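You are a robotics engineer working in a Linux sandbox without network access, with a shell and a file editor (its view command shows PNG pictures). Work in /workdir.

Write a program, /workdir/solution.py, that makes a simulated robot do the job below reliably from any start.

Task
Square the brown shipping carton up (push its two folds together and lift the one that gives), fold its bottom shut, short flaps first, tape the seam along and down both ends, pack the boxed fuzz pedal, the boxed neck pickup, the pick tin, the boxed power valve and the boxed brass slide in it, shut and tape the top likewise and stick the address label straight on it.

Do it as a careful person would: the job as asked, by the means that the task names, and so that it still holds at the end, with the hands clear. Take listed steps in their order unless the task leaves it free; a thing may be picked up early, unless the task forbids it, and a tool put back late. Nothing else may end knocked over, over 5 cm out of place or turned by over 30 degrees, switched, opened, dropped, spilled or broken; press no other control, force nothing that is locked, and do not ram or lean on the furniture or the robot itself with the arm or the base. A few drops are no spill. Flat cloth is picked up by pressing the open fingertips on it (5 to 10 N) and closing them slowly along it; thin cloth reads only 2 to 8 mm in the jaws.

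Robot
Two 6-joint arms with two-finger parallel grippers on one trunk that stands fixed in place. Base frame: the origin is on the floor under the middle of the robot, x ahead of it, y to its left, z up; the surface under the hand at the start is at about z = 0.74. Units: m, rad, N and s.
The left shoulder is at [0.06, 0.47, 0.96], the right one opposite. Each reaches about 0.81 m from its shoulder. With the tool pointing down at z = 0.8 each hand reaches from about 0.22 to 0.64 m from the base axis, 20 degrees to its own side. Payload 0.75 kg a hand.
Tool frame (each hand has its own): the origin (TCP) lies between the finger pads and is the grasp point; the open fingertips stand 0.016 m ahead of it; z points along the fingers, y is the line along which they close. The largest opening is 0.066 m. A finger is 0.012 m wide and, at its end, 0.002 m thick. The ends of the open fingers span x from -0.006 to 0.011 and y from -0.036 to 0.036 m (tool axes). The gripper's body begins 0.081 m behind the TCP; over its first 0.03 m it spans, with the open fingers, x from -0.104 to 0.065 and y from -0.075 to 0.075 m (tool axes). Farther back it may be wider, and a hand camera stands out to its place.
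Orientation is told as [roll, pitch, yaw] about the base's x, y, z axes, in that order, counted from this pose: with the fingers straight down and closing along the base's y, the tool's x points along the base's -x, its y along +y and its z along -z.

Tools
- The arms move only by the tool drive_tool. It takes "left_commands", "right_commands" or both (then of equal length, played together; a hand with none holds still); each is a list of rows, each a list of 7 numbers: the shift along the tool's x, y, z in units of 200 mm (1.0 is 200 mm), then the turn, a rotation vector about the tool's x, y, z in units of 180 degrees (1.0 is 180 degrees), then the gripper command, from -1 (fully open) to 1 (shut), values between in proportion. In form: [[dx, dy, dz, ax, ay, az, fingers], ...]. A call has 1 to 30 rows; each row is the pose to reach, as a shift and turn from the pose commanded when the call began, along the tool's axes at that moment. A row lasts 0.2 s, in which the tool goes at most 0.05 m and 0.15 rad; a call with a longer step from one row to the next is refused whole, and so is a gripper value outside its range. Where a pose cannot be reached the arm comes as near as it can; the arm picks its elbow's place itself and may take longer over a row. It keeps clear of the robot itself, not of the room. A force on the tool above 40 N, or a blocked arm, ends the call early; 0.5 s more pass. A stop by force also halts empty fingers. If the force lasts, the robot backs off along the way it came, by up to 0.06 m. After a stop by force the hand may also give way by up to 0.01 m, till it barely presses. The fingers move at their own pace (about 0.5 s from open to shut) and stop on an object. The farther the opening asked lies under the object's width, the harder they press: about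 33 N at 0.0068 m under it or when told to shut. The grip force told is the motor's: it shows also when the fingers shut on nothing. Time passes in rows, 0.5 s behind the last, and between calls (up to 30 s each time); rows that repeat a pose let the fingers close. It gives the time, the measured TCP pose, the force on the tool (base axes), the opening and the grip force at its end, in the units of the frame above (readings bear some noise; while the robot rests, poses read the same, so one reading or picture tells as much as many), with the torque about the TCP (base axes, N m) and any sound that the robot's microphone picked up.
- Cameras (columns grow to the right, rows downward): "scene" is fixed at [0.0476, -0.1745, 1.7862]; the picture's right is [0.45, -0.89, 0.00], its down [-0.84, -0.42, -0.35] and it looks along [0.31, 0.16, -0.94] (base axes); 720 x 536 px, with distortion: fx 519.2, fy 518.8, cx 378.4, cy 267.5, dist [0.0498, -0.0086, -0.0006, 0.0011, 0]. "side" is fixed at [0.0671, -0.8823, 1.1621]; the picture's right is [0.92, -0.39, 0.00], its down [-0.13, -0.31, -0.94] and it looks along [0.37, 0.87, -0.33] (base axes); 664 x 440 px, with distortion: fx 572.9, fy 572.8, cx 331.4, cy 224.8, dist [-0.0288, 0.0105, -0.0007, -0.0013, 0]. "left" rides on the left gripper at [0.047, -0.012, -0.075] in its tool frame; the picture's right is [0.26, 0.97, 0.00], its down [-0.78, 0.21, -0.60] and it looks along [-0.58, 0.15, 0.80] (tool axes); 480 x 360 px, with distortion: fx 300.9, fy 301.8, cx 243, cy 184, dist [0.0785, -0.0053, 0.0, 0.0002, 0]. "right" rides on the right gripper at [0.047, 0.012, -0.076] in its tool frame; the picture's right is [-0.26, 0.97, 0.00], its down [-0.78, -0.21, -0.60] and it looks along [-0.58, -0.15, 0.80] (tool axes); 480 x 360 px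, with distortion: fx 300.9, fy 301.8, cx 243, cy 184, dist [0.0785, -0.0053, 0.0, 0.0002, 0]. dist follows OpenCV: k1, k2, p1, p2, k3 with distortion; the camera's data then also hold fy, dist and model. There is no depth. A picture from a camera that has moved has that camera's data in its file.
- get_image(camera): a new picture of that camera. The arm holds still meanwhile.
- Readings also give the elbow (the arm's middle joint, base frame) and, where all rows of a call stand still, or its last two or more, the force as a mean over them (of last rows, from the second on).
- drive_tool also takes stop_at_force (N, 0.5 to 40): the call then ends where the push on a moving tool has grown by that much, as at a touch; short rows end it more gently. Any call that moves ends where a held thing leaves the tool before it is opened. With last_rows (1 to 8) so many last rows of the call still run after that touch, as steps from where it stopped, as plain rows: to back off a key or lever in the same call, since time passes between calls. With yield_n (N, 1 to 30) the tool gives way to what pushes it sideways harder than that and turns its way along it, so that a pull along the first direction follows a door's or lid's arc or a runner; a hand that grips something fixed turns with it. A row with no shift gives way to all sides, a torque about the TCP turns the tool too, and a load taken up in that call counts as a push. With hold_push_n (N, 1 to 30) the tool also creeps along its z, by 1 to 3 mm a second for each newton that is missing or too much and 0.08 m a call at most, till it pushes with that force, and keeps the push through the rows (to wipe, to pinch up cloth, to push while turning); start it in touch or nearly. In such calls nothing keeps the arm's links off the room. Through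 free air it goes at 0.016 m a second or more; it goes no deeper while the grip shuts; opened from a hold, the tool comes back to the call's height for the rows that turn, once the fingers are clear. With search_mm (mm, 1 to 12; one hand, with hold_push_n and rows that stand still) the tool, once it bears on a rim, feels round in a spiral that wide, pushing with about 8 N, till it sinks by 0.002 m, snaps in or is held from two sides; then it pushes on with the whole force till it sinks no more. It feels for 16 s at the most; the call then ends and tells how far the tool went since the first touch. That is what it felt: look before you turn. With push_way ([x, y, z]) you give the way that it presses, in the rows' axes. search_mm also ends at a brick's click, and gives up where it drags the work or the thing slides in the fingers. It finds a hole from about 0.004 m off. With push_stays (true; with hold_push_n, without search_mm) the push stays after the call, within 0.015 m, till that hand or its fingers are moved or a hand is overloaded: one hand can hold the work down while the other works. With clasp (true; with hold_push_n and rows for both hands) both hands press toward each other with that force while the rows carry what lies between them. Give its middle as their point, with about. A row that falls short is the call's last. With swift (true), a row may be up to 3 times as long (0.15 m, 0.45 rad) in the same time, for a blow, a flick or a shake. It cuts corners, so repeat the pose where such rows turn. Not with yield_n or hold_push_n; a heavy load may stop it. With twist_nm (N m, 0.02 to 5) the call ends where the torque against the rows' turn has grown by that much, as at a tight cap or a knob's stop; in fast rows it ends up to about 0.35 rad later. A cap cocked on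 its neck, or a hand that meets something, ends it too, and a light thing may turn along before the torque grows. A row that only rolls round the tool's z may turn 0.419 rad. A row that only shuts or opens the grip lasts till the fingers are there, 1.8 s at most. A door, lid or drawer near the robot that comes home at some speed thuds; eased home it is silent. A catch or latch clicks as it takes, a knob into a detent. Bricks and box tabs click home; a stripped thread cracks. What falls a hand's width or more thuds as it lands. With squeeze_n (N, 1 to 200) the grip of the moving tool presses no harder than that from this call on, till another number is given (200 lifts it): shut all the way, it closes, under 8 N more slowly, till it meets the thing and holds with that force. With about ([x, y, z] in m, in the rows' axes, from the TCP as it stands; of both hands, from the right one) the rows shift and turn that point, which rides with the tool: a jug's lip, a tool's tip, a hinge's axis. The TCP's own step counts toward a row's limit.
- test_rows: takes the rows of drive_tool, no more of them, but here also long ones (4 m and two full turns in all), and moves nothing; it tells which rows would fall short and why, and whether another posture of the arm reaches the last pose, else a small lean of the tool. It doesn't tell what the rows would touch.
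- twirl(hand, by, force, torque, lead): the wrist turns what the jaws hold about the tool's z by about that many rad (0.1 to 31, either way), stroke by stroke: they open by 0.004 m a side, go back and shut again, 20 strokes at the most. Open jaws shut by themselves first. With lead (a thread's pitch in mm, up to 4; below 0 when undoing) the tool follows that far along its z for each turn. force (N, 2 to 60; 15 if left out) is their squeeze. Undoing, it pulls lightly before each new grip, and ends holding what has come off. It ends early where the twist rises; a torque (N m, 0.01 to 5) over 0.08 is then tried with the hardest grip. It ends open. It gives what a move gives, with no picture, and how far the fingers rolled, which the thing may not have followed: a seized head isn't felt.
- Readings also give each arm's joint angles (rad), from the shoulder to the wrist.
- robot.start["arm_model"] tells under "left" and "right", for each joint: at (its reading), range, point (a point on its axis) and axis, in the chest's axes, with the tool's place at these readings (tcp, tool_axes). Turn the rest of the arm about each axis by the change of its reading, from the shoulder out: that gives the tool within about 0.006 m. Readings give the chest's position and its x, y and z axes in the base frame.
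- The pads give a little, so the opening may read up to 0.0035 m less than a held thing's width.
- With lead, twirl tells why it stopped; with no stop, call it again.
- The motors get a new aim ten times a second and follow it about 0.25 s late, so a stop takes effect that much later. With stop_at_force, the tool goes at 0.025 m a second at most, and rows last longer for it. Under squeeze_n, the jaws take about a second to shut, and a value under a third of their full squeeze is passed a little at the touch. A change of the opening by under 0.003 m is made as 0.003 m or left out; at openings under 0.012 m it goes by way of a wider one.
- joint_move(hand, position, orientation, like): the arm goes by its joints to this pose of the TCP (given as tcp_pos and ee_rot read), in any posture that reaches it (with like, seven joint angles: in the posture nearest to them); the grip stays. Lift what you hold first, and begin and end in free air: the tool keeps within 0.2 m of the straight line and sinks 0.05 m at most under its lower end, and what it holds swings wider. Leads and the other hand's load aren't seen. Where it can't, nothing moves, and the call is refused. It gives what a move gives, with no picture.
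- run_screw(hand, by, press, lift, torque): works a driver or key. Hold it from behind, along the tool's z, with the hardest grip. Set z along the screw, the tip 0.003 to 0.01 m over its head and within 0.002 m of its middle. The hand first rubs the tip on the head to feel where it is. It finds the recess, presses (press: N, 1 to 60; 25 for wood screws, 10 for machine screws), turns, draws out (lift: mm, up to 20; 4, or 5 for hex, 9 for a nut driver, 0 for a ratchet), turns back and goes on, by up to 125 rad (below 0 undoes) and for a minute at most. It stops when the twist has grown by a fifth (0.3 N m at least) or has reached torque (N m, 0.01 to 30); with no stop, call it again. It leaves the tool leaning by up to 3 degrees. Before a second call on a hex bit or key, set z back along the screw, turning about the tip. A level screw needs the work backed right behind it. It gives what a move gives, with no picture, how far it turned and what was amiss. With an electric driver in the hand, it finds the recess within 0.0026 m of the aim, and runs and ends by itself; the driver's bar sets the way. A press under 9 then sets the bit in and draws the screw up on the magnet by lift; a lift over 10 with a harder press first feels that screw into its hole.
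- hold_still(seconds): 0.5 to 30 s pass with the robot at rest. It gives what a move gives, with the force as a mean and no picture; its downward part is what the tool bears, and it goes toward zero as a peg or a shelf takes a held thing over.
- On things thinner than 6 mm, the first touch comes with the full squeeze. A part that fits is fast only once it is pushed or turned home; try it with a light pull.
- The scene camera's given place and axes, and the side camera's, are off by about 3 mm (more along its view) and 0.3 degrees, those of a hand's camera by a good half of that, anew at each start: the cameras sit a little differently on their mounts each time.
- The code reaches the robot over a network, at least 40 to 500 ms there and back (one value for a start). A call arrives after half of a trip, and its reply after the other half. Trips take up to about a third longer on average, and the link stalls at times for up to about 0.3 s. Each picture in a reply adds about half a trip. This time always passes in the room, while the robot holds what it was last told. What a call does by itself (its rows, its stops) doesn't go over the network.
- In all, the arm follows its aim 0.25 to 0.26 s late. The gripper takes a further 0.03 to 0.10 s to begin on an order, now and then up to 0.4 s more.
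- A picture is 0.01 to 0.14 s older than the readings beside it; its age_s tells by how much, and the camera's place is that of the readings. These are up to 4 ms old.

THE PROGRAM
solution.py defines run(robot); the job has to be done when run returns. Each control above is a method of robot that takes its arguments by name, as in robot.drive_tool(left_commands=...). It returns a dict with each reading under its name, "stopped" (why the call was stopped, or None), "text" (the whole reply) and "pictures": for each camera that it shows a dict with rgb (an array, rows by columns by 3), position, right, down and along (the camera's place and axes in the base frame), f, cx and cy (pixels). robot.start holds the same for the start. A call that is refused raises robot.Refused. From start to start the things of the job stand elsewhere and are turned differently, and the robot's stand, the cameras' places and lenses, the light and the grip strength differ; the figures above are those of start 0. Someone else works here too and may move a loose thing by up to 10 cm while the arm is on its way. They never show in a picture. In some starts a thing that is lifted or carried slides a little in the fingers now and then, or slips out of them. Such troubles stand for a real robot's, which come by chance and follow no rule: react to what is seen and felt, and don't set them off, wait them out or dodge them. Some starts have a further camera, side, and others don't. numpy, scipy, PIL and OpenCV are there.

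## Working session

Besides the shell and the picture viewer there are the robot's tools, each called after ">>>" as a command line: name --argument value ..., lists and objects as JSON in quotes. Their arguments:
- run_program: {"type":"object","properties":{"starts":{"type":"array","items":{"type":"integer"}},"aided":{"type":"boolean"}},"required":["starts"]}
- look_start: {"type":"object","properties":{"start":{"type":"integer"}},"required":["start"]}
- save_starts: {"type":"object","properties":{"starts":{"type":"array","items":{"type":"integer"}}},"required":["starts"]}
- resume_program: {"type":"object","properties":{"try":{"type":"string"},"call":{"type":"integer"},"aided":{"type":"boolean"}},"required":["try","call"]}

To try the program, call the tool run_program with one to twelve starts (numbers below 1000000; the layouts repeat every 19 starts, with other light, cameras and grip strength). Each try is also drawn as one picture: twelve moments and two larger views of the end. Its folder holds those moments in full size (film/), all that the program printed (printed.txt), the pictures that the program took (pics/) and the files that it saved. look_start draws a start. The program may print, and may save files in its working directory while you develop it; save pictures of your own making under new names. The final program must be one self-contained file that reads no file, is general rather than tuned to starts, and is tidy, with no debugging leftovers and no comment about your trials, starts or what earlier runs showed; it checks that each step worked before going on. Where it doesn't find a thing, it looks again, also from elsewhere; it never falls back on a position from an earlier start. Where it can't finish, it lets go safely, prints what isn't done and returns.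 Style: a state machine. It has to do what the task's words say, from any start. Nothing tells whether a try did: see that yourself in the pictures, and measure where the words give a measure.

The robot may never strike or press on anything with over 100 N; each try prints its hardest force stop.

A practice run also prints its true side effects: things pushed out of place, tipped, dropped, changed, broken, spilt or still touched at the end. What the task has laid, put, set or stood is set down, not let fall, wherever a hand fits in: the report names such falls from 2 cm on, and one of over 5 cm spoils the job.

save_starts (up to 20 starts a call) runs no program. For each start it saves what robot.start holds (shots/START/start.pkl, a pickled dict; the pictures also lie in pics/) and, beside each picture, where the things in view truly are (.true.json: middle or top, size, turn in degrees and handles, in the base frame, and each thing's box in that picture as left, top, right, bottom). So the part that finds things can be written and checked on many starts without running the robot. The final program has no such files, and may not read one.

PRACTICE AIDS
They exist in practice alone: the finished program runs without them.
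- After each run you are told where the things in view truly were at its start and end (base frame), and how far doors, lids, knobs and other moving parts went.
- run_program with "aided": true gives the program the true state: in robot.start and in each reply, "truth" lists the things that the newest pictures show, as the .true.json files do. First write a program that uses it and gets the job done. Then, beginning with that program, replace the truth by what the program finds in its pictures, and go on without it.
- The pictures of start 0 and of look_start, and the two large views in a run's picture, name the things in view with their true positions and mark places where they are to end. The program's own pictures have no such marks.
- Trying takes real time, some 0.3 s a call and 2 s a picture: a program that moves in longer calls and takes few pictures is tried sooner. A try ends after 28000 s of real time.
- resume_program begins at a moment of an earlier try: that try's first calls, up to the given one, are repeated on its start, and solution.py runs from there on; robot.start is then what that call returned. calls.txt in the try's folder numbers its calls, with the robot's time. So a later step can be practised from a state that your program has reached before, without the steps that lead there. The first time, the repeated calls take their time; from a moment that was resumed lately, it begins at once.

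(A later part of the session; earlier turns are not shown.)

```bash
cd /workdir && cat src/h_job.py
```

```text
# ---------------------------------------------------------------- the job

LOOK_ROUND = [(0.34, -0.69, 2.46, 0.05, 1.23, -0.14), (-0.04, -0.39, 2.25, 0.02, 1.01, -1.54),
              (0.36, 0.27, 1.58, 0.19, 1.40, -1.08), (0.69, 0.16, 1.85, -0.58, 0.58, -0.18),
              (0.64, 0.21, 1.73, 0.55, 0.67, 0.37), (0.79, 0.23, 1.62, -0.13, 0.88, 0.36),
              (1.15, -0.07, 2.02, -0.27, 1.49, 1.00), (1.09, -0.05, 1.94, -0.29, 1.02, 2.39),
              (0.93, -0.33, 2.17, -0.02, 1.04, 1.65)]
TAPING_YAW = 65 * DEG
# The force (N) between the folds at each angle (degrees) of the opening carton.
SQUARING = ((2, 8), (4, 15), (7, 17), (11, 17), (16, 14), (23, 11), (32, 8), (45, 6), (60, 5), (75, 4), (90, 4))
# Where each of the goods goes in the carton: across, along, and on which other one.
PACKING = {"pickup": (-0.026, 0.040, None), "slide": (-0.024, -0.050, None), "pedal": (0.031, 0.025, None),
           "valve": (-0.028, 0.040, "pickup"), "tin": (0.028, 0.025, "pedal")}


def down(**forces):
    return {side: -Z * force for side, force in forces.items()}


class Job:
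    """The state machine: each state does one step and returns the next state."""

    def __init__(self, robot):
        self.body = Body(robot)
        self.left, self.right = self.body.left, self.body.right
        self.sight = Sight(self.body)
        self.to_pack, self.taped, self.labelled = list(PACKING), set(), False
        self.tray = self.spots = self.carton = self.expected = self.gun = None

    def expect(self, stance, pose, **shape):
        self.expected = Carton(stance, flat_frame(*pose[:2, 3], LEVELS[stance], yaw_of(pose)), **shape)
        return self.inspect

    def placed(self, spot, across=0.02, along=0.02, turn=10):
        miss = inv(self.spots[spot]) @ self.carton.pose
        return abs(miss[0, 3]) < across and abs(miss[1, 3]) < along and abs(yaw_of(miss)) < turn * DEG

    def watch(self):
        """Brings both hands up to where their cameras look at the carton from either side."""
        target = np.minimum(self.expected.pose[:3, 3], (0.45, 9, 0.86))
        self.body.swing(*(arm.peering(leaning(arm.sign * Y, 25, arm.sign * X), target, 0.47 - (target[2] - TABLE) / 5)
                          for arm in (self.left, self.right)), openings=dict(left=OPENING, right=OPENING))

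    def survey(self):
        """Looks round to calibrate the arms, and lays out the work spots between the tray and the tape gun."""
        body = self.body
        body.swing(*(leaning(Y, 0, Y, (0.27, sign * 0.58, 1.06)) for sign in (1, -1)),
                   openings=dict(left=OPENING, right=OPENING))
        views = [body.look("scene")]
        for angles in LOOK_ROUND:
            body.swing(vec(*angles), vec(*angles))
            views += [body.look(side) for side in SIDES]
        self.agreed = calibrate(body, views)
        self.tray, self.gun = self.sight.tray(views), self.sight.gun(None)
        x, y = self.tray[:2, 3]
        middle = max(0.38, x - 0.06), np.clip(0, y - 0.375, y - 0.255), TABLE
        self.spots = {"flat": flat_frame(max(0.325, x - 0.09), y - 0.305, TABLE, 0),
                      "bottom": flat_frame(*middle, 0), "taping": flat_frame(*middle, TAPING_YAW),
                      "top": flat_frame(max(0.335, x - 0.11), min(0.06, y - 0.23), TABLE, 0)}
        return self.expect("tube", flat_frame(x, y - 0.325, TABLE, 0), rack=2)

    def inspect(self):
        """Looks at the carton and goes on with the step that it is ready for."""
        self.watch()
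        self.carton = self.expected = self.sight.carton(self.expected, self.carton)
        stance, _, rack, (near, far, left, right) = self.carton
        if stance == "tube":
            if rack > 68:
                return self.stand_up
            return self.square if rack > 10 or self.placed("flat", 0.015, 0.005, 3) else self.centre
        if stance == "side":
            return self.set_upright
        if stance in self.taped and min(near, far) > 78:
            if stance == "top":
                return None if self.labelled else self.label
            return self.lay_down if self.placed("bottom") else self.turn_back
        if min(near, far) > 30:
            return self.tape if self.placed("taping", 0.015, 0.015, 6) else self.turn_to_tape
        if not self.placed(stance) or abs(rack - 90) > 5.5:
            return self.true_up
        if stance == "top" and self.to_pack:
            return self.pack if max(near, far) < -22 else self.spread
        return self.fold_long if near > 36 and min(left, right) > 75 else self.fold_short

    # ------------------------------------------------------------ erecting

    def centre(self):
        """Slides the flat carton to the middle between the tray and the tape gun."""
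        body, flat, goal = self.body, self.carton.pose, self.spots["flat"]

        def on_top(carton, lift=0.0):
            return [leaning(sign * Y, 24, Y, apply(carton, (0, sign * 0.115, 0.009 + lift))) for sign in (1, -1)]

        body.swing(*on_top(flat, 0.09), openings=dict(left=0, right=0))
        body.both(on_top(flat, 0.02), free=True)
        body.both(on_top(flat), speed=0.05, rows=4, pushes=down(left=4, right=4))
        body.both(*(on_top(blend(flat, goal, t)) for t in (0.25, 0.5, 0.75, 1)), speed=0.08,
                  pushes=down(left=4, right=4))
        body.both(on_top(goal, 0.02), on_top(goal, 0.09), free=True)
        return self.expect("tube", goal, rack=2)

    def square(self):
        """Pushes the folds together, lifts the right one, and leans the tube over so that it stays square."""
        body, start = self.body, self.carton.rack if self.carton.rack > 6 else 2
        flat = self.carton.pose @ frame((np.clip(self.gun[0, 3] - 0.042 - self.carton.pose[0, 3], -0.035, 0), 0, 0))
        along, fork = flat[:3, 1], 0.026
        half, rise = LONG + 0.07 * np.cos(start * DEG), 0.14 * np.sin(start * DEG) - 0.005

        def hands(y_left, z_left, y_right, z_right, opening=0.0, lean=22):
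            return flat @ at_fold(y_left, z_left, lean), flat @ at_fold(y_right, z_right, -15, opening)

        def apart(by, z):
            return hands(half + by, z, -half - by, z + rise)

        body.swing(*apart(0.01, 0.12), openings=dict(left=0, right=0))
        body.both(apart(0.01, 0.06), free=True)
        body.both(apart(0.01, 0.012), speed=0.1, free=True)
        body.both(apart(0.01, -0.003), speed=0.03)
        low = self.left.tip[2] - TABLE + 0.0025
        high = self.right.tip[2] - TABLE + 0.0078 if start == 2 else rise + 0.005
        body.both(hands(half + 0.01, low + 0.004, -half - 0.01, high + 0.012), speed=0.05, free=True)
        body.both(hands(half + 0.008, low + 0.003, -half - 0.007, high + 0.008, fork), speed=0.05, free=True,
                  openings=dict(right=fork))
        body.both(hands(half + 0.007, low, -half - 0.006, high, fork), speed=0.02, free=True)
        body.settle(0.0007)
        fork = self.right.opening
        body.both(hands(half - 0.002, low, -half + 0.006, high, fork), speed=0.02)
        y_left = apply(inv(flat), self.left.tip)[1]
        y_right = apply(inv(flat) @ self.right.pose, (0, -fork / 2, TIP))[1]
        for angle, force in SQUARING:
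            if angle < start:
                continue
            cos, sin = np.cos(angle * DEG), np.sin(angle * DEG)
            inward, downward = unit(vec(0.2 + 0.14 * cos, 0.14 * sin)) * force
            closed = np.cos(start * DEG) - cos
            body.both(hands(y_left - 0.12 * closed, low + np.interp(angle, (7, 32), (0, 0.004)),
                            y_right + 0.02 * closed, high - rise + 0.14 * sin - 0.005,
                            fork, np.interp(angle, (55, 88), (22, 43))), speed=0.08, rows=3,
                      pushes=dict(left=-along * inward, right=along * inward - Z * downward))
        top = flat @ at_fold(y_right + 0.02 * closed, high - rise + 0.139, 4, fork)
        body.line(right=top, rows=5, pushes=dict(right=along - Z * 7))
        body.line(left=[shifted(self.left.aim, along * 0.02 + Z * 0.03), shifted(self.left.aim, along * 0.09 + Z * 0.2)],
                  free=True)

        def over(angle):
            hand = turned(top, flat[:3, 0] * (angle - 88) * DEG / 2, apply(top, Z * TIP))
            return shifted(hand, 0.14 * (along * (np.cos(88 * DEG) - np.cos(angle * DEG)) + Z * (np.sin(angle * DEG) - 1)))

        body.line(right=[over(94), over(100)], speed=0.06, pushes=dict(right=along * 2 - Z * 3))
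        body.line(right=[over(angle) for angle in range(106, 137, 6)], speed=0.06, pushes=dict(right=along * 2 - Z * 3))
        body.line(right=[shifted(self.right.pose, Z * 0.03 - along * 0.02),
                         shifted(self.right.pose, Z * 0.09 - along * 0.1)], speed=0.05)
        return self.expect("tube", self.carton.pose @ frame((0, y_left - 0.12 * closed - LONG - 0.016, 0)), rack=79)

    def tip_over(self, core, outline, point, opening, roll, turn, goal):
        """Clasps the carton by its ends, gives it a quarter turn about its seam and sets it down at a goal."""
        body = self.body

        def hands(pose, out=0.0, lift=0.0):
            return [shifted(pose @ hand, Z * lift) for hand in prongs(point, roll, out)]

        def tipped(share):
            pose = blend(core, goal, share) @ frame(axes=rot(Y * turn * DEG * share))
            return shifted(pose, Z * (TABLE - apply(pose, outline)[:, 2].min()))

        def squeeze(pose, force):
            return dict(left=-pose[:3, 1] * force, right=pose[:3, 1] * force)

        body.swing(*(arm.posture(hand, -1) for arm, hand in zip((self.left, self.right), hands(core, 0.09, 0.2))),
                   openings=dict(left=opening, right=opening))
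        body.both(hands(core, 0.045, 0.1), free=True)
        body.both(hands(core, 0.022), free=True)
        body.settle()
        body.both(hands(core), speed=0.03, pushes=squeeze(core, 2))
        body.both(hands(core), rows=3, pushes=squeeze(core, 8))
        body.both(*(hands(tipped(share), lift=0.015) for share in np.linspace(0, 1, 7)), pushes=squeeze(goal, 8))
        body.both(hands(tipped(1), lift=-0.002), speed=0.04, pushes=squeeze(goal, 6))
        body.both(hands(tipped(1), 0.02), speed=0.05, free=True)
        body.both(hands(tipped(1), 0.04, 0.03), hands(tipped(1), 0.09, 0.18), free=True)

    def stand_up(self):
        """Stands the squared tube on its top flaps."""
        core = self.carton.pose @ frame((0, -0.03 / np.tan(self.carton.rack * DEG), WIDE + BOARD))
        outline = [(x * (DEEP + FLAP), 0, z * (WIDE + BOARD)) for x in (1, -1) for z in (1, -1)]
        self.tip_over(core, outline, vec(0, 0, 0.036), OPENING, -45, 90, self.spots["bottom"])
        return self.expect("bottom", self.spots["bottom"], rack=87)

    def lay_down(self):
        """Lays the carton on its side, the taped bottom toward the robot."""
        outline = [(x * (WIDE + BOARD), 0, z) for x in (1, -1) for z in (DEEP + BOARD, -DEEP - FLAP)]
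        self.tip_over(self.carton.pose @ frame((0, 0, -DEEP)), outline, vec(0.039, 0, 0), OPENING, 45, -90,
                      self.spots["bottom"])
        return self.expect("side", self.spots["bottom"])

    def set_upright(self):
        outline = [(x, 0, z * (WIDE + BOARD)) for x in (-DEEP - BOARD, DEEP + FLAP) for z in (1, -1)]
        self.tip_over(self.carton.pose @ frame((0, 0, WIDE + BOARD)), outline, vec(0.033, 0, 0.047), 0.044, 60, -90,
                      self.spots["top"])
        return self.expect("top", self.spots["top"])

    def turn(self, spot, diagonal=1, squeeze=0.001):
        """Brings the standing carton to a spot by two of its upright edges."""
        body, stand = self.body, self.carton.pose
        goal = shifted(self.spots[spot], Z * (stand[2, 3] - TABLE))
        wide = 0.025 + 0.05 * abs(np.cos(self.carton.rack * DEG))
        body.swing(*at_corners(stand, diagonal, wide, 0.07), openings=dict(left=0.04, right=0.04))
        body.both(at_corners(stand, diagonal, wide), free=True)
        body.settle()
        body.both(at_corners(stand, diagonal, -squeeze), speed=0.05)
        body.both(*(at_corners(blend(stand, goal, share), diagonal, -squeeze) for share in np.linspace(0, 1, 9)[1:]),
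                  speed=0.12)
        body.both(at_corners(goal, diagonal, 0.02), at_corners(goal, diagonal, 0.02, 0.09), free=True)
        return self.expect(self.carton.stance, goal, flaps=self.carton.flaps)

    def true_up(self):
        """Squares the standing carton by its long diagonal and sets it straight."""
        if self.carton.rack < 87 and abs(yaw_of(self.carton.pose)) < 30 * DEG:
            return self.turn(self.carton.stance, -1, 0.005)
        return self.turn(self.carton.stance)

    def turn_to_tape(self):
        return self.turn("taping")

    def turn_back(self):
        return self.turn("bottom")

    # ------------------------------------------------------------ closing

    def move(self, left=(), right=(), **options):
        """Takes the hands through poses given in the carton's frame."""
        self.body.line(*([self.carton.pose @ hand for hand in path] or None for path in (left, right)), **options)

    def fold_short(self):
        """Folds the short flaps in, and the near long flap over them to keep them down."""
        body, move, (stance, stand, _, (near, far, *shorts)) = self.body, self.move, self.carton
        most, start = 120 if stance == "bottom" else 105, max(0, min(shorts) - 5)

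        def short_flaps(angle, radius, lift=0.0):
            return [stand @ on_short_flap(sign, angle, radius, lift) for sign in (1, -1)]

        body.swing(*(shifted(hand, Z * 0.05) for hand in short_flaps(start, 0.055, 0.08)), openings=dict(left=0, right=0))
        body.both(short_flaps(start, 0.055, 0.03), free=True)
        body.settle()
        body.both(*(short_flaps(angle, 0.055 - angle / 8000) for angle in np.linspace(start, most, 9)), speed=0.08,
                  pushes=down(left=3, right=3))
        move([on_short_flap(1, 90, 0.045, 0.002), on_short_flap(1, 55, 0.05, 0.02)],
             [on_short_flap(-1, most - 12, 0.042)], speed=0.12, pushes=down(right=3))

        aside, roll = max(0, FLAP * np.sin(-near * DEG) - 0.007), np.clip(near, 0, 30)
        move([shifted(on_short_flap(1, 55, 0.05, 0.02), Y * 0.06), shifted(straddling(roll, 0.05, 0, aside), Y * 0.07),
              straddling(roll, 0.045 - aside / 6, 0, aside)], openings=dict(left=0.03), free=True)
        body.settle(sides=["left"])
        if aside:
            move([straddling(0, 0.048)], speed=0.06)
        move([straddling(roll, -0.007)], speed=0.06, pushes=down(left=4))
        move([straddling(max(roll, 12), -0.007), straddling(max(roll, 25), -0.002)], speed=0.08, rows=3,
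             openings=dict(left=[0.02, 0.014]), pushes=down(left=3))
        move([straddling(30, -0.001)], rows=5, openings=dict(left=0), pushes=down(left=3), squeeze_n=20)
        move([straddling(40, -0.001), straddling(52, -0.001)], speed=0.08, pushes=down(left=4))

        move(right=[on_short_flap(-1, 90, 0.042, 0.01), shifted(on_short_flap(-1, 90, 0.042, 0.07), -Y * 0.03),
                    on_near_flap(46, 0.05, -0.1), on_near_flap(46, 0.035)], openings=dict(right=0.032), free=True)
        self.fork_near_flap(46)
        move([straddling(50, -0.001, 0, 0.005)], rows=4, openings=dict(left=0.02))
        move([straddling(50, -0.001, 0.04, -0.005)], speed=0.03, openings=dict(left=[0.04]))
        move([straddling(50, -0.001, 0.09, -0.008)], speed=0.08)
        move(right=[on_near_flap(angle, -0.003) for angle in (60, 70, 80, 92)], speed=0.06, pushes=down(right=8))
        body.line(shifted(self.left.aim, Z * 0.04 + Y * 0.04),
                  [stand @ on_near_flap(70), stand @ on_near_flap(50, 0.005), stand @ on_near_flap(50, 0.06, -0.12)],
                  speed=0.08, openings=dict(right=0.02), free=True)
        return self.expect(stance, stand, flaps=(50, far, 88, 88))

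    def fork_near_flap(self, angle):
        """Sets the right hand's fingers down on both sides of the near flap's edge, firmly enough to hold it."""
        self.body.settle(sides=["right"])
        self.move(right=[on_near_flap(angle, 0.003)], speed=0.05)
        self.move(right=[on_near_flap(angle + 3, -0.002)], rows=4, openings=dict(right=0.014), pushes=down(right=6))
        self.body.bear(self.right, -Z * 6)

    def fold_long(self):
        """Holds the near long flap down and folds the far one in."""
        body, move, (stance, stand, _, (near, far, *_)) = self.body, self.move, self.carton
        across, holding = stand[:3, 0], touching(leaning(Y, 25, Y, (-0.035, 0.045, 0)), Z)
        body.swing(stand @ shifted(holding, (0, 0.07, 0.1)), stand @ on_near_flap(near, 0.06, -0.12),
                   openings=dict(left=0, right=0.032))
        move(right=[on_near_flap(near, 0.035)], free=True)
        self.fork_near_flap(near)
        move(right=[on_near_flap(angle, -0.003) for angle in np.linspace(near, 92, 5)[1:]], speed=0.06,
             pushes=down(right=8))
        move([shifted(holding, Z * 0.04)], free=True)
        body.settle(sides=["left"])
        move([holding], speed=0.06, pushes=down(left=8))
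        body.line(right=[shifted(self.right.aim, Z * 0.09), stand @ on_far_flap(far - 8, 0.04),
                         stand @ on_far_flap(far - 8, 0.03)], openings=dict(right=0.05), free=True)
        body.settle(sides=["right"])
        move(right=[on_far_flap(far - 8)], speed=0.06)
        body.fingers(self.right, 0.028, rows=1)
        for angles, push in ((np.linspace(far, 30, 4), -across * 4), ((45, 60), -across * 3 - Z * 4), ((75, 92), -Z * 8)):
            move(right=[on_far_flap(angle) for angle in angles], speed=0.06, pushes=dict(right=push))
        move([shifted(holding, by) for by in ((-0.01, 0, 0.03), (-0.03, 0, 0.06), (0, 0.1, 0.1))],
             [on_far_flap(60, 0.003), on_far_flap(40, 0.02), on_far_flap(40, 0.06, -0.14)], speed=0.1, free=True)
        return self.expect(stance, stand, flaps=(51, 44, 88, 88))

    def gun_way(self):
        """The hand's poses from the grip, leaning as little as its wrist allows, up to where the gun is in the air."""
        for roll in range(6, 26, 2):
            grip = turned(GUN_GRIP, X * roll * DEG, GUN_GRIP[:3, 3] * (1, 1, 0))
            q = self.right.posture(self.gun @ grip, -1)
            if q is not None and q[3] < 0 and self.right.slack(q) > 0.02:
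                way = [self.gun @ gun_on_nose(share) @ grip for share in (0, 0.1, 0.25, 0.4, 0.6, 0.8, 1)]
                return way + [shifted(turned(way[-1], -Z * 10 * DEG, way[-1][:3, 3]), Z * 0.22)]
        raise Trouble("the tape gun is out of reach")

    def take_gun(self):
        """Grips the handle as deep as the bench allows and tips the gun up over its nose."""
        body, arm = self.body, self.right
        looking = turned(self.gun @ GUN_GRIP, X * 20 * DEG, Z * 0)
        body.swing(right=arm.posture(arm.peering(looking, self.gun[:3, 3], 0.3), -1))
        self.gun = self.sight.gun(self.gun)
        way = self.gun_way()
        body.line(right=way[0] @ frame((0, 0, -0.07)), openings=dict(right=0.04), free=True)
        body.settle(sides=["right"])
        body.line(right=way[0], speed=0.08, free=True)
        body.settle(sides=["right"])
        body.fingers(arm, 0, rows=5, squeeze_n=200)
        arm.carry(2.5, apply(inv(GUN_GRIP), (-0.047, 0, 0)), apply(inv(GUN_GRIP), ROLLER))
        body.line(right=way[1:-1], speed=0.1, holding=True)
        arm.carry(4.5, apply(inv(GUN_GRIP), (0.02, 0, 0)), arm.point)
        body.line(right=way[-1], speed=0.12, holding=True)

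    def return_gun(self):
        body, arm, way = self.body, self.right, self.gun_way()
        body.line(right=[way[-1], shifted(way[-2], Z * 0.02)], speed=0.12)
        body.line(right=way[-2], speed=0.05)
        arm.carry(2.5, apply(inv(GUN_GRIP), (-0.047, 0, 0)), arm.point)
        body.line(right=way[-3::-1], speed=0.1)
        arm.carry()
        body.fingers(arm, 0.04, rows=4)
        body.line(right=[way[0] @ frame((0, 0, -0.05)), shifted(way[2], Z * 0.17)], speed=0.1, free=True)

    def tape(self):
        """Holds the flaps shut and runs the gun up the far end, along the seam and down the near end."""
        body, stand = self.body, self.carton.pose
        along = stand[:3, 1]
        end, top = LONG + 0.0015 + ROLLER_RADIUS, 0.0015 + ROLLER_RADIUS
        astride = stand @ touching(leaning(Y, 42, X, (0, 0.075, 0)), Z)
        beside = stand @ touching(leaning(X, 38, Y, (0.057, 0.02, 0)), Z)
        body.swing(left=[shifted(astride, Z * 0.14 + along * 0.03), shifted(astride, Z * 0.07)],
                   openings=dict(left=OPENING))
        body.settle(sides=["left"])
        body.line(left=[shifted(astride, Z * 0.04), astride], speed=0.06, openings=dict(left=[OPENING, 0.04]),
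                  pushes=down(left=8))
        self.take_gun()

        def roll(*places, push=Z * 0, speed=0.05, **options):
            body.line(right=[stand @ taping(*place) for place in places], pushes=dict(right=stand[:3, :3] @ push),
                      holding=True, speed=speed, **options)

        def lay(normal, way, *places):
            """Presses stretches of tape on one face, each harder and harder till it is heard to come off the roll."""
            for place in places:
                self.stretches += 1
                for force, on in ((5.5, 0), (6.5, 0), (7.5, 0.009), (7.5, -0.009), (9, 0), (0, 0)):
                    if body.sounds.count("rip") >= self.stretches:
                        break
                    if not force:
                        raise Trouble("the tape does not take")
                    off = way * on + normal * proud[tuple(normal)]
                    roll(np.add(place, (*off[1:], 0, 0)), push=way * 1.5 - normal * force, rows=3)
                    proud[tuple(normal)] += np.clip(self.right.miss @ stand[:3, :3] @ normal, -0.008, 0.008)

        proud = collections.defaultdict(float)
        ready = shifted(stand @ taping(-0.14, 0.06 + LEVELS["bottom"] - stand[2, 3], 88), -stand[:3, 0] * 0.1)
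        body.line(right=ready, speed=0.12, holding=True)
        self.sight.held_gun(self.right.pose @ inv(GUN_GRIP))
        roll((-0.14, 0.02, 88), (-0.135, -0.045, 88), speed=0.12)
        body.sounds, self.stretches = [], 0
        lay(-Y, Z, (-end, -0.045, 88, 0), (-end, -0.015, 88, 0))
        roll((-end - 0.008, 0, 88), (-end - 0.004, top + 0.024, 86), (-0.087, top + 0.024, 84), speed=0.08)
        lay(Z, Y, *((y, top, 75 - 100 * y, 0) for y in (-0.087, -0.058, -0.029, 0)))
        body.line(left=shifted(astride, Z * 0.03 + along * 0.02), speed=0.06)
        body.swing(left=[shifted(astride, Z * 0.07 + along * 0.06 + stand[:3, 0] * 0.1),
                         shifted(beside, Z * 0.04 + stand[:3, 0] * 0.03)])
        body.line(left=shifted(beside, Z * 0.015), free=True)
        body.settle(sides=["left"])
        body.line(left=beside, speed=0.05, pushes=down(left=10))
        lay(Z, Y, *((y, top, 75 - 300 * y, 0) for y in (0.029, 0.058, 0.087)))
        roll((0.1, top + 0.014, 42), (end + 0.012, top + 0.01, 36), (end + 0.012, -0.01, 33, 8), speed=0.08)
        lay(Y, -Z, (end, -0.015, 33, 8), (end, -0.044, 33, 8))
        roll((0.14, -0.035, 35, 8), (0.15, 0.03, 45), (0.15, 0.1, 55), speed=0.1)
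        body.line(left=[shifted(beside, Z * 0.04), shifted(beside, Z * 0.12 + stand[:3, 0] * 0.18)], free=True)
        roll((0.15, 0.1 + LEVELS["bottom"] - stand[2, 3], 55), speed=0.1)
        self.return_gun()
        self.taped.add(self.carton.stance)
        return self.expect(self.carton.stance, stand, flaps=(90, 90, 90, 90))

    # ------------------------------------------------------------ packing

    def spread(self):
        """Bends the long top flaps outward, so that a hand fits in."""
        body, stand = self.body, self.carton.pose

        def flaps(angle, lift=0.0):
            return [stand @ inside_long_flap(sign, angle, lift) for sign in (1, -1)]

        body.swing(*(shifted(hand, Z * 0.06) for hand in flaps(0, 0.02)), openings=dict(left=0, right=0))
        body.both(flaps(0, 0.02), free=True)
        body.settle()
        body.both(*(flaps(-angle) for angle in np.linspace(0, 80, 7)), speed=0.08, pushes=down(left=3, right=3))
        body.both(flaps(-55), flaps(-30, 0.005), [shifted(hand, Z * 0.08) for hand in flaps(-20, 0.01)], speed=0.1,
                  free=True)
        return self.expect("top", stand, flaps=(-38, -38, 0, 0))

    def pack(self):
        """Takes the next of the goods from the tray and sets it down in the carton."""
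        body, arm, stand = self.body, self.left, self.carton.pose
        name = self.to_pack[0]
        length, width, height = GOODS[name]
        x, y, under = PACKING[name]
        floor = TABLE + 0.006 + (GOODS[under][2] if under else 0)
        place = stand @ frame((x, y, floor + height - LEVELS["top"]))
        grip = leaning(-np.sign(y) * Y, (abs(y) - 0.025) / 0.11 / DEG, np.sign(y) * X, (0, 0, -0.014))
        good = self.sight.good(name, self.tray)
        hands = [good @ flat_frame(0, 0, 0, yaw * DEG) @ grip for yaw in (90, -90)]
        postures = [arm.posture(hand) for hand in hands]
        hand = hands[int(np.argmax([-9 if q is None else min(arm.slack(q), 0.3) - 0.05 * abs(q[5]) for q in postures]))]
        if hand[0, 3] < 0.28 and abs(hand[0, 1]) > 0.7:
            hand = turned(hand, Y * 8 * DEG, apply(hand, Z * TIP))
        wide = min(OPENING, width + 0.018)
        body.swing(left=arm.peering(hand, good[:3, 3], 0.19))
        hand = self.sight.good(name, good, True) @ inv(good) @ hand
        body.line(left=shifted(hand, Z * 0.04), openings=dict(left=wide), free=True)
        body.settle(sides=["left"])
        body.line(left=hand, speed=0.08, free=True)
        body.settle(sides=["left"])
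        body.fingers(arm, 0, rows=6, squeeze_n=12)
        body.line(left=shifted(hand, Z * 0.08), holding=True)
        tilt = np.sign(x) * (0 if under else 9) * DEG
        hand = shifted(place @ frame(axes=rot(-Y * tilt)) @ grip, Z * (0.003 + abs(tilt) * width / 2))
        above = place @ shifted(turned(grip, -X * 8 * DEG, Z * 0), (-x / 2, 0, LEVELS["top"] + FLAP + 0.015 - floor))
        body.swing(left=[shifted(above, Y * 0.2), above])
        body.line(left=shifted(hand, Z * 0.05), holding=True, free=True)
        body.line(left=hand, speed=0.06, holding=True)
        body.fingers(arm, min(OPENING, width + 0.009), rows=4)
        body.line(left=[shifted(hand, Z * 0.05), above], speed=0.1)
        self.to_pack.pop(0)
        return self.inspect

    # ------------------------------------------------------------ labelling

    def label(self):
        """Takes the label from the feeder by its free corner and sticks it on the near flap."""
        body, stand = self.body, self.carton.pose
        x, y = self.tray[:2, 3]
        label = self.sight.label(flat_frame(x - 0.068, y - 0.722, FEEDER_TOP, 0))
        beside = label @ shifted(under_label(0, 0.036), -Y * 0.022)
        body.swing(right=[shifted(beside, Z * 0.13), shifted(beside, Z * 0.05 - Y * 0.04)])
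        label = self.sight.label(label)
        beside = label @ shifted(under_label(0, 0.036), -Y * 0.022)
        body.line(right=[shifted(beside, Z * 0.03), beside], speed=0.06, free=True, openings=dict(right=0.036))
        body.settle(sides=["right"])
        body.line(right=label @ under_label(0, 0.036), speed=0.03)
        body.line(right=[label @ under_label(8, 0.028), label @ under_label(15, 0.02)], speed=0.03, rows=4,
                  openings=dict(right=[0.028, 0.02]))
        body.line(right=label @ under_label(20, 0), rows=5, openings=dict(right=[0]), squeeze_n=200)
        body.line(right=[label @ under_label(42, 0), shifted(label @ under_label(42, 0), Z * 0.1)], speed=0.06,
                  holding=True)
        place = stand @ flat_frame(-0.036, 0, 0.001, -90 * DEG)
        hand = place @ at_label(-0.014, 0.003, 10)
        body.line(right=[shifted(blend(self.right.aim, hand, 0.5), Z * 0.1), shifted(hand, Z * 0.04)], holding=True,
                  free=True)
        body.settle(sides=["right"])
        seen = self.sight.held_label(shifted(place, Z * 0.037))
        hand = place @ inv(flat_frame(*seen[:2, 3], place[2, 3] + 0.04, yaw_of(seen))) @ self.right.aim

        def thumbs(along, lift=0.0):
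            toward = vec(-0.6, 0.8, 0)
            return place @ touching(leaning(toward, 30, np.cross(toward, Z), (along, 0, lift)), Z)

        body.swing(left=[shifted(thumbs(0.015, 0.12), Y * 0.08)], openings=dict(left=0.04))
        body.line(right=shifted(hand, Z * 0.02), speed=0.05, free=True, holding=True)
        body.settle(sides=["right"])
        body.line(right=hand, speed=0.03, holding=True)
        body.line(left=thumbs(0.015, 0.025), free=True)
        body.settle(sides=["left"])
        body.line(left=thumbs(0.015), speed=0.04, pushes=down(left=7))
        body.line(right=shifted(hand, Z * 0.007), rows=4, openings=dict(right=[0.016]))
        body.line(right=shifted(self.right.aim, -place[:3, 1] * 0.035), speed=0.03)
        body.line(right=shifted(self.right.aim, Z * 0.12 - place[:3, 1] * 0.05), free=True)
        for along in (-0.005, -0.025, -0.042, 0.028, 0.042):
            body.line(left=[shifted(self.left.aim, Z * 0.015), thumbs(along, 0.015)], speed=0.08)
            body.line(left=thumbs(along), speed=0.05, rows=3, pushes=down(left=7))
        body.line(left=[shifted(self.left.aim, Z * 0.03), shifted(self.left.aim, Z * 0.1 + Y * 0.08)], speed=0.08)
        self.labelled = True
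        return self.inspect
```

```bash
cd /workdir && cat src/a_geom.py src/b_arm.py
```

```text
import collections
import itertools
import re

import cv2
import numpy as np
from scipy.ndimage import map_coordinates
from scipy.optimize import least_squares
from scipy.spatial.transform import Rotation

TABLE = 0.74
X, Y, Z = np.eye(3)
DEG = np.pi / 180
SIDES = ("left", "right")


class Trouble(Exception):
    """A step did not work out."""


# ---------------------------------------------------------------- geometry

def vec(*values):
    return np.array(values, float)


def unit(v):
    return np.asarray(v, float) / np.linalg.norm(v, axis=-1, keepdims=True)


def norm(v):
    return float(np.linalg.norm(v))


def wrap(angle, period=2 * np.pi):
    return (angle + period / 2) % period - period / 2


def rot(v):
    angle = norm(v)
    if angle < 1e-12:
        return np.eye(3)
    x, y, z = np.asarray(v) / angle
    k = np.array([[0, -z, y], [z, 0, -x], [-y, x, 0]])
    return np.eye(3) + np.sin(angle) * k + (1 - np.cos(angle)) * k @ k


def rotvec(matrix):
    return Rotation.from_matrix(matrix).as_rotvec()


def frame(origin=(0, 0, 0), axes=np.eye(3)):
    pose = np.eye(4)
    pose[:3, :3], pose[:3, 3] = axes, origin
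    return pose


def flat_frame(x, y, z, yaw):
    return frame((x, y, z), rot(Z * yaw))


def yaw_of(pose):
    return np.arctan2(pose[1, 0], pose[0, 0])


def inv(pose):
    return frame(-pose[:3, :3].T @ pose[:3, 3], pose[:3, :3].T)


def apply(pose, points):
    return np.asarray(points, float) @ pose[:3, :3].T + pose[:3, 3]


def shifted(pose, by):
    return frame(by) @ pose


def turned(pose, by, about):
    return frame(about - rot(by) @ about, rot(by)) @ pose


def blend(a, b, t):
    turn = rotvec(b[:3, :3] @ a[:3, :3].T)
    return frame(a[:3, 3] + t * (b[:3, 3] - a[:3, 3]), rot(turn * t) @ a[:3, :3])


def gap(a, b):
    """Distance and angle between two poses."""
    return norm(a[:3, 3] - b[:3, 3]), norm(rotvec(a[:3, :3].T @ b[:3, :3]))


def tool(point, along, closing, ahead=0.0):
    """The tool pose that has the place `ahead` of the TCP at `point`."""
    z = unit(along)
    y = unit(closing - z * np.dot(closing, z))
    return frame(point - z * ahead, np.column_stack([np.cross(y, z), y, z]))


# ---------------------------------------------------------------- arms

JOINTS = [0, 1, 3, 4, 5, 6]
TOOL_DOWN = np.diag([-1.0, 1, -1])
TIP = 0.016
OPENING = 0.066
REACH = 0.578
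STIFFNESS = vec(80, 215, 215, 62, 250, 14)


def camera_pose(picture):
    axes = np.column_stack([picture["right"], picture["down"], picture["along"]])
    return frame(picture["position"], Rotation.from_matrix(axes).as_matrix())


class Arm:
    """Kinematics of one arm, with the correction from its readings to its true pose."""

    def __init__(self, start, side):
        model = start["arm_model"][side]
        chest = np.array(start["chest position"])
        self.side = side
        self.sign = 1 if side == "left" else -1
        self.home = np.array(model["at"])[JOINTS]
        self.limits = np.array(model["range"])[JOINTS]
        self.points = np.array(model["point"])[JOINTS] + chest
        self.axes = unit(np.array(model["axis"])[JOINTS])
        axes = Rotation.from_matrix(np.array(model["tool_axes"]).T).as_matrix()
        self.tcp = frame(np.array(model["tcp"]) + chest, axes)
        self.offset = np.zeros(6)
        self.mount = np.eye(4)
        self.grip = -1.0
        self.carry()
        self.read(start)
        self.resync()
        self.camera = inv(self.reading) @ camera_pose(start["pictures"][side])

    def read(self, reply):
        turn = Rotation.from_euler("xyz", reply[self.side + "_ee_rot"]).as_matrix()
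        self.reading = frame(reply[self.side + "_tcp_pos"], turn @ TOOL_DOWN)
        self.q = self.solve(self.reading, np.array(reply[self.side + "_joint angles"])[JOINTS])[0]
        self.force = np.array(reply[self.side + "_ft_force"])
        self.opening = reply[self.side + "_finger_gap"]

    def carry(self, weight=0.0, middle=Z * 0, point=Z * TIP):
        """Tells what the hand bears, and with which point it pushes (both in the tool's frame)."""
        self.weight, self.middle, self.point = weight, middle, point

    def resync(self):
        self.command, self.aim_q = self.reading.copy(), self.q + self.offset
        self.rubbing, self.push = np.zeros(6), np.zeros(3)

    def ordered(self, q, rubbing, push):
        """The pose to order so that the soft, rubbing joints come to q with the fingertips pushing."""
        now, places, axes = self.chain(q - self.offset)
        radius = norm(((now[:3, 3] + places[4]) / 2 - self.points[1])[:2])
        trail = rubbing * vec(0.0045, 0.024 * radius, 0.007, 0.003, 0.003, 0.006)
        torque = (np.cross(axes, apply(now, self.point) - places) @ push
                  + np.cross(axes, apply(now, self.middle) - places) @ Z * self.weight)
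        return self.forward(q - self.offset + trail + torque / STIFFNESS)

    def learn(self, share):
        """In free air, what is left between aim and pose is an error in the tracked command."""
        miss = self.reading @ inv(self.forward(self.aim_q - self.offset))
        self.command = blend(self.command, miss @ self.command, share)

    def chain(self, q):
        """Tool pose, joint places and joint axes at the angles q."""
        turn, shift, places, axes = np.eye(3), np.zeros(3), [], []
        for point, axis, angle in zip(self.points, self.axes, q - self.home):
            places.append(turn @ point + shift)
            axes.append(turn @ axis)
            step = rot(axes[-1] * angle)
            turn, shift = step @ turn, step @ (shift - places[-1]) + places[-1]
        return frame(shift, turn) @ self.tcp, np.array(places), np.array(axes)

    def forward(self, q):
        return self.chain(q)[0]

    def solve(self, pose, q):
        """The joint angles near q for a tool pose, and the error that is left."""
        for _ in range(40):
            now, places, axes = self.chain(q)
            error = np.r_[pose[:3, 3] - now[:3, 3], 0.2 * rotvec(pose[:3, :3] @ now[:3, :3].T)]
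            if norm(error) < 2e-5:
                break
            jac = np.vstack([np.cross(axes, now[:3, 3] - places).T, 0.2 * axes.T])
            step = np.linalg.solve(jac.T @ jac + 1e-5 * np.eye(6), jac.T @ error)
            q = q + step * min(1, 0.4 / np.abs(step).max())
        return q, norm(error)

    def slack(self, q):
        """How far (rad) a posture is from the joints' ends and from a stretched elbow."""
        q = q - self.offset
        stretch = 6 * (REACH - norm(self.chain(q)[1][4] - self.points[1]))
        return min((q - self.limits[:, 0]).min() - 0.04, (self.limits[:, 1] - q).min() - 0.04, stretch)

    def posture(self, pose, wrist_bend=1):
        """The elbow-up posture for a tool pose, with the wrist bent down (1) or up (-1)."""
        wrist = apply(pose, (0, 0, -0.2)) - self.points[1]
        heading = np.arctan2(wrist[1], wrist[0]) * self.axes[0, 2]
        distance = min(norm(wrist), 0.6)
        half = np.arccos(distance / 0.606)
        rise = np.arctan2(wrist[2], norm(wrist[:2]))
        q = vec(heading, 1.374 - rise - half, 2 * half + 0.197, 0, 0, 0)
        now, _, axes = self.chain(q)
        forearm = now[:3, 2]
        bend = wrist_bend * np.cross(forearm, pose[:3, 2])
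        q[4] = wrist_bend * np.arctan2(norm(bend), forearm @ pose[:3, 2])
        q[3] = np.arctan2(axes[3] @ np.cross(axes[4], bend), axes[4] @ bend)
        now, _, axes = self.chain(q)
        q[5] = np.arctan2(axes[5] @ np.cross(now[:3, 1], pose[:3, 1]), now[:3, 1] @ pose[:3, 1])
        q, error = self.solve(pose, q)
        return q if error < 1e-3 else None

    def eased(self, pose):
        """Leans a hand that is just out of reach toward the shoulder, about the point that it works with."""
        point, shoulder = apply(pose, self.point), self.points[1]
        for _ in range(30):
            wrist = apply(pose, (0, 0, -0.2))
            if norm(wrist - shoulder) < REACH:
                break
            pose = turned(pose, unit(np.cross(wrist - point, shoulder - point)) * DEG / 2, point)
        return pose

    def peering(self, hand, target, distance):
        """Shifts a hand so that its camera sees a target above the fingers, from a distance."""
        camera = hand @ self.camera
        return shifted(hand, target - apply(camera, unit((-0.03, -0.22, 1)) * distance))

    @property
    def pose(self):
        return self.forward(self.q + self.offset)

    @property
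    def aim(self):
        return self.forward(self.aim_q)

    @property
    def miss(self):
        """How far the point that the hand works with is off its aim."""
        return apply(self.pose, self.point) - apply(self.aim, self.point)

    @property
    def tip(self):
        return apply(self.pose, Z * TIP)


def grip_for(opening):
    return float(np.clip(1 - 2 * opening / OPENING, -1, 1))


class Body:
    """Moves both arms along paths given in true poses, and takes pictures."""

    def __init__(self, robot):
        self.robot = robot
        self.left, self.right = (Arm(robot.start, side) for side in SIDES)
        self.arms = {"left": self.left, "right": self.right}
        self.scene_fix = np.eye(4)
        self.reply, self.sounds = robot.start, []

    def take(self, reply):
        self.reply = reply
        self.sounds += re.findall(r"[a-z]+", str(reply.get("heard", "")))
        for arm in self.arms.values():
            arm.read(reply)
        return reply

    def play(self, tracks, free=False, pushes=None, holding=False, **options):
        """Runs one list of (joint angles, grip) per arm."""
        count = max(len(track) for track in tracks.values())
        plans = {}
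        for side, track in tracks.items():
            arm = self.arms[side]
            q, rubbing, plans[side] = arm.aim_q, arm.rubbing, []
            ramp = np.zeros((count, 3))
            if pushes and side in pushes:
                ramp = np.linspace(arm.push, pushes[side], count + 1)[1:]
            for (goal, grip), push in zip(track + track[-1:] * count, ramp):
                q, rubbing = goal, np.clip(rubbing + (goal - q) / 0.001, -1, 1)
                plans[side].append((arm.ordered(q, rubbing, push), grip, q, rubbing, push))
        k = 0
        while k < len(plans[side]):
            before = {s: plan[k - 1][0] if k else self.arms[s].command for s, plan in plans.items()}
            if any(d > 0.049 or a > 0.147 for d, a in (gap(before[s], plans[s][k][0]) for s in plans)):
                for side, plan in plans.items():
                    plan.insert(k, (blend(before[side], plan[k][0], 0.5), *plan[k][1:]))
            else:
                k += 1
        first = 0
        while first < k:
            rows = {}
            for side, plan in plans.items():
                arm, part = self.arms[side], plan[first:first + 30]
                steps = [(inv(arm.command) @ pose, grip) for pose, grip, *_ in part]
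                rows[side + "_commands"] = [
                    [float(v) for v in (*(step[:3, 3] / 0.2), *(rotvec(step[:3, :3]) / np.pi), grip)]
                    for step, grip in steps]
                arm.command, arm.grip, arm.aim_q, arm.rubbing, arm.push = part[-1]
            reply = self.take(self.robot.drive_tool(**rows, **options))
            short = [key for key in reply if "out of reach" in key or "short" in key]
            for side in plans:
                if reply["stopped"] or any(side in key for key in short):
                    self.arms[side].resync()
            let_go = re.search(r"row (\d+).*held thing left", reply["stopped"] or "")
            if let_go and not holding:
                first += int(let_go[1]) - 1
                rest = {side: [(q, grip) for _, grip, q, *_ in plan[first:]] for side, plan in plans.items()}
                return self.play(rest, free, pushes, **options)
            if reply["stopped"] or short:
                raise Trouble(reply["stopped"] or short[0])
            first += 30
        if free:
            for side in plans:
                self.arms[side].learn(0.6)

    def settle(self, within=0.001, tries=3, sides=SIDES):
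        """Brings hands in free air closer to their aims."""
        for _ in range(tries):
            tracks = {}
            for side in sides:
                arm = self.arms[side]
                if norm(arm.miss) > within:
                    tracks[side] = [(arm.aim_q, arm.grip)]
                    arm.aim_q = arm.q + arm.offset
            if tracks:
                self.play(tracks, free=True)

    def bear(self, arm, push):
        """Lets a hand follow what gives way under it, till it pushes as hard as asked."""
        for _ in range(3):
            ahead = arm.miss @ unit(push)
            if abs(ahead) < 0.0015 and norm(arm.push - push) < 0.1:
                break
            self.line(**{arm.side: shifted(arm.aim, unit(push) * ahead)}, rows=2, pushes={arm.side: push})

    def line(self, left=None, right=None, speed=0.15, openings=None, rows=1, **options):
        """Takes the hands in step through poses, on straight lines."""
        paths = {side: [self.arms[side].aim] + (path if isinstance(path, list) else [path])
                 for side, path in zip(SIDES, (left, right)) if path is not None}
        legs = max(len(path) for path in paths.values()) - 1
        paths = {s: p + p[-1:] * (legs + 1 - len(p)) for s, p in paths.items()}
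        lengths = [max(max(d / (0.2 * speed), a / min(0.13, speed), 1e-6)
                       for d, a in (gap(p[k], p[k + 1]) for p in paths.values())) for k in range(legs)]
        marks = np.r_[0, np.cumsum(lengths)]
        times = np.interp(np.linspace(0, marks[-1], max(rows, int(marks[-1]) + 1) + 1)[1:], marks, np.arange(legs + 1))
        tracks = {}
        for side, path in paths.items():
            arm = self.arms[side]
            q, tracks[side] = arm.aim_q, []
            grip = [arm.grip]
            if openings and side in openings:
                wanted = openings[side]
                grip = grip + list(map(grip_for, wanted)) if isinstance(wanted, list) else [grip_for(wanted)]
            for t in times:
                k = min(int(t), legs - 1)
                q, error = arm.solve(arm.eased(blend(path[k], path[k + 1], t - k)), q)
                if error > 1e-3 or arm.slack(q) < -0.035:
                    raise Trouble(f"the {side} hand cannot reach along its way")
                tracks[side].append((q, float(np.interp(t, np.arange(len(grip)), grip))))
        self.play(tracks, **options)

    def swing(self, left=None, right=None, openings=None):
        """Takes the hands through poses in free air, by their joints."""
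        tracks = {}
        for side, path in zip(SIDES, (left, right)):
            if path is None:
                continue
            arm = self.arms[side]
            q, tracks[side] = arm.aim_q, []
            grip = grip_for(openings[side]) if openings and side in openings else arm.grip
            for pose in path if isinstance(path, list) else [path]:
                goal = pose if pose.ndim == 1 else arm.posture(arm.eased(pose))
                if goal is None or arm.slack(goal) < -0.035:
                    raise Trouble(f"the {side} hand cannot reach its goal")
                fine = [arm.forward(q + (goal - q) * t) for t in np.linspace(0, 1, 21)]
                size = np.array([gap(a, b) for a, b in zip(fine, fine[1:])]) / (0.046, 0.138)
                count = int(max(20 * size.max(), np.abs(goal - q).max() / 0.2)) + 1
                tracks[side] += [(q + (goal - q) * (k + 1) / count, grip) for k in range(count)]
                q = goal
        self.play(tracks, free=True)
        for side, track in tracks.items():
            arm, goal = self.arms[side], track[-1][0]
            if np.abs(arm.q + arm.offset - goal).max() > 0.6:
                self.change_posture(arm, goal - arm.offset)

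    def change_posture(self, arm, q):
        """Turns the wrist over where the arm has come to its goal in the other posture."""
        pose = arm.forward(q)
        angles = Rotation.from_matrix(pose[:3, :3] @ TOOL_DOWN).as_euler("xyz")
        self.take(self.robot.joint_move(hand=arm.side, position=pose[:3, 3].tolist(), orientation=angles.tolist(),
                                        like=np.insert(q, 2, 0).tolist()))
        arm.resync()

    def both(self, *pairs, **options):
        """Takes the hands through pairs of poses."""
        self.line(*map(list, zip(*pairs)), **options)

    def fingers(self, arm, opening, rows=3, **options):
        """Sets the opening of a hand where it stands."""
        self.play({arm.side: [(arm.aim_q, grip_for(opening))] * rows}, **options)

    def look(self, camera):
        return View(self.robot.get_image(camera=camera)["pictures"][camera], camera, self)
```

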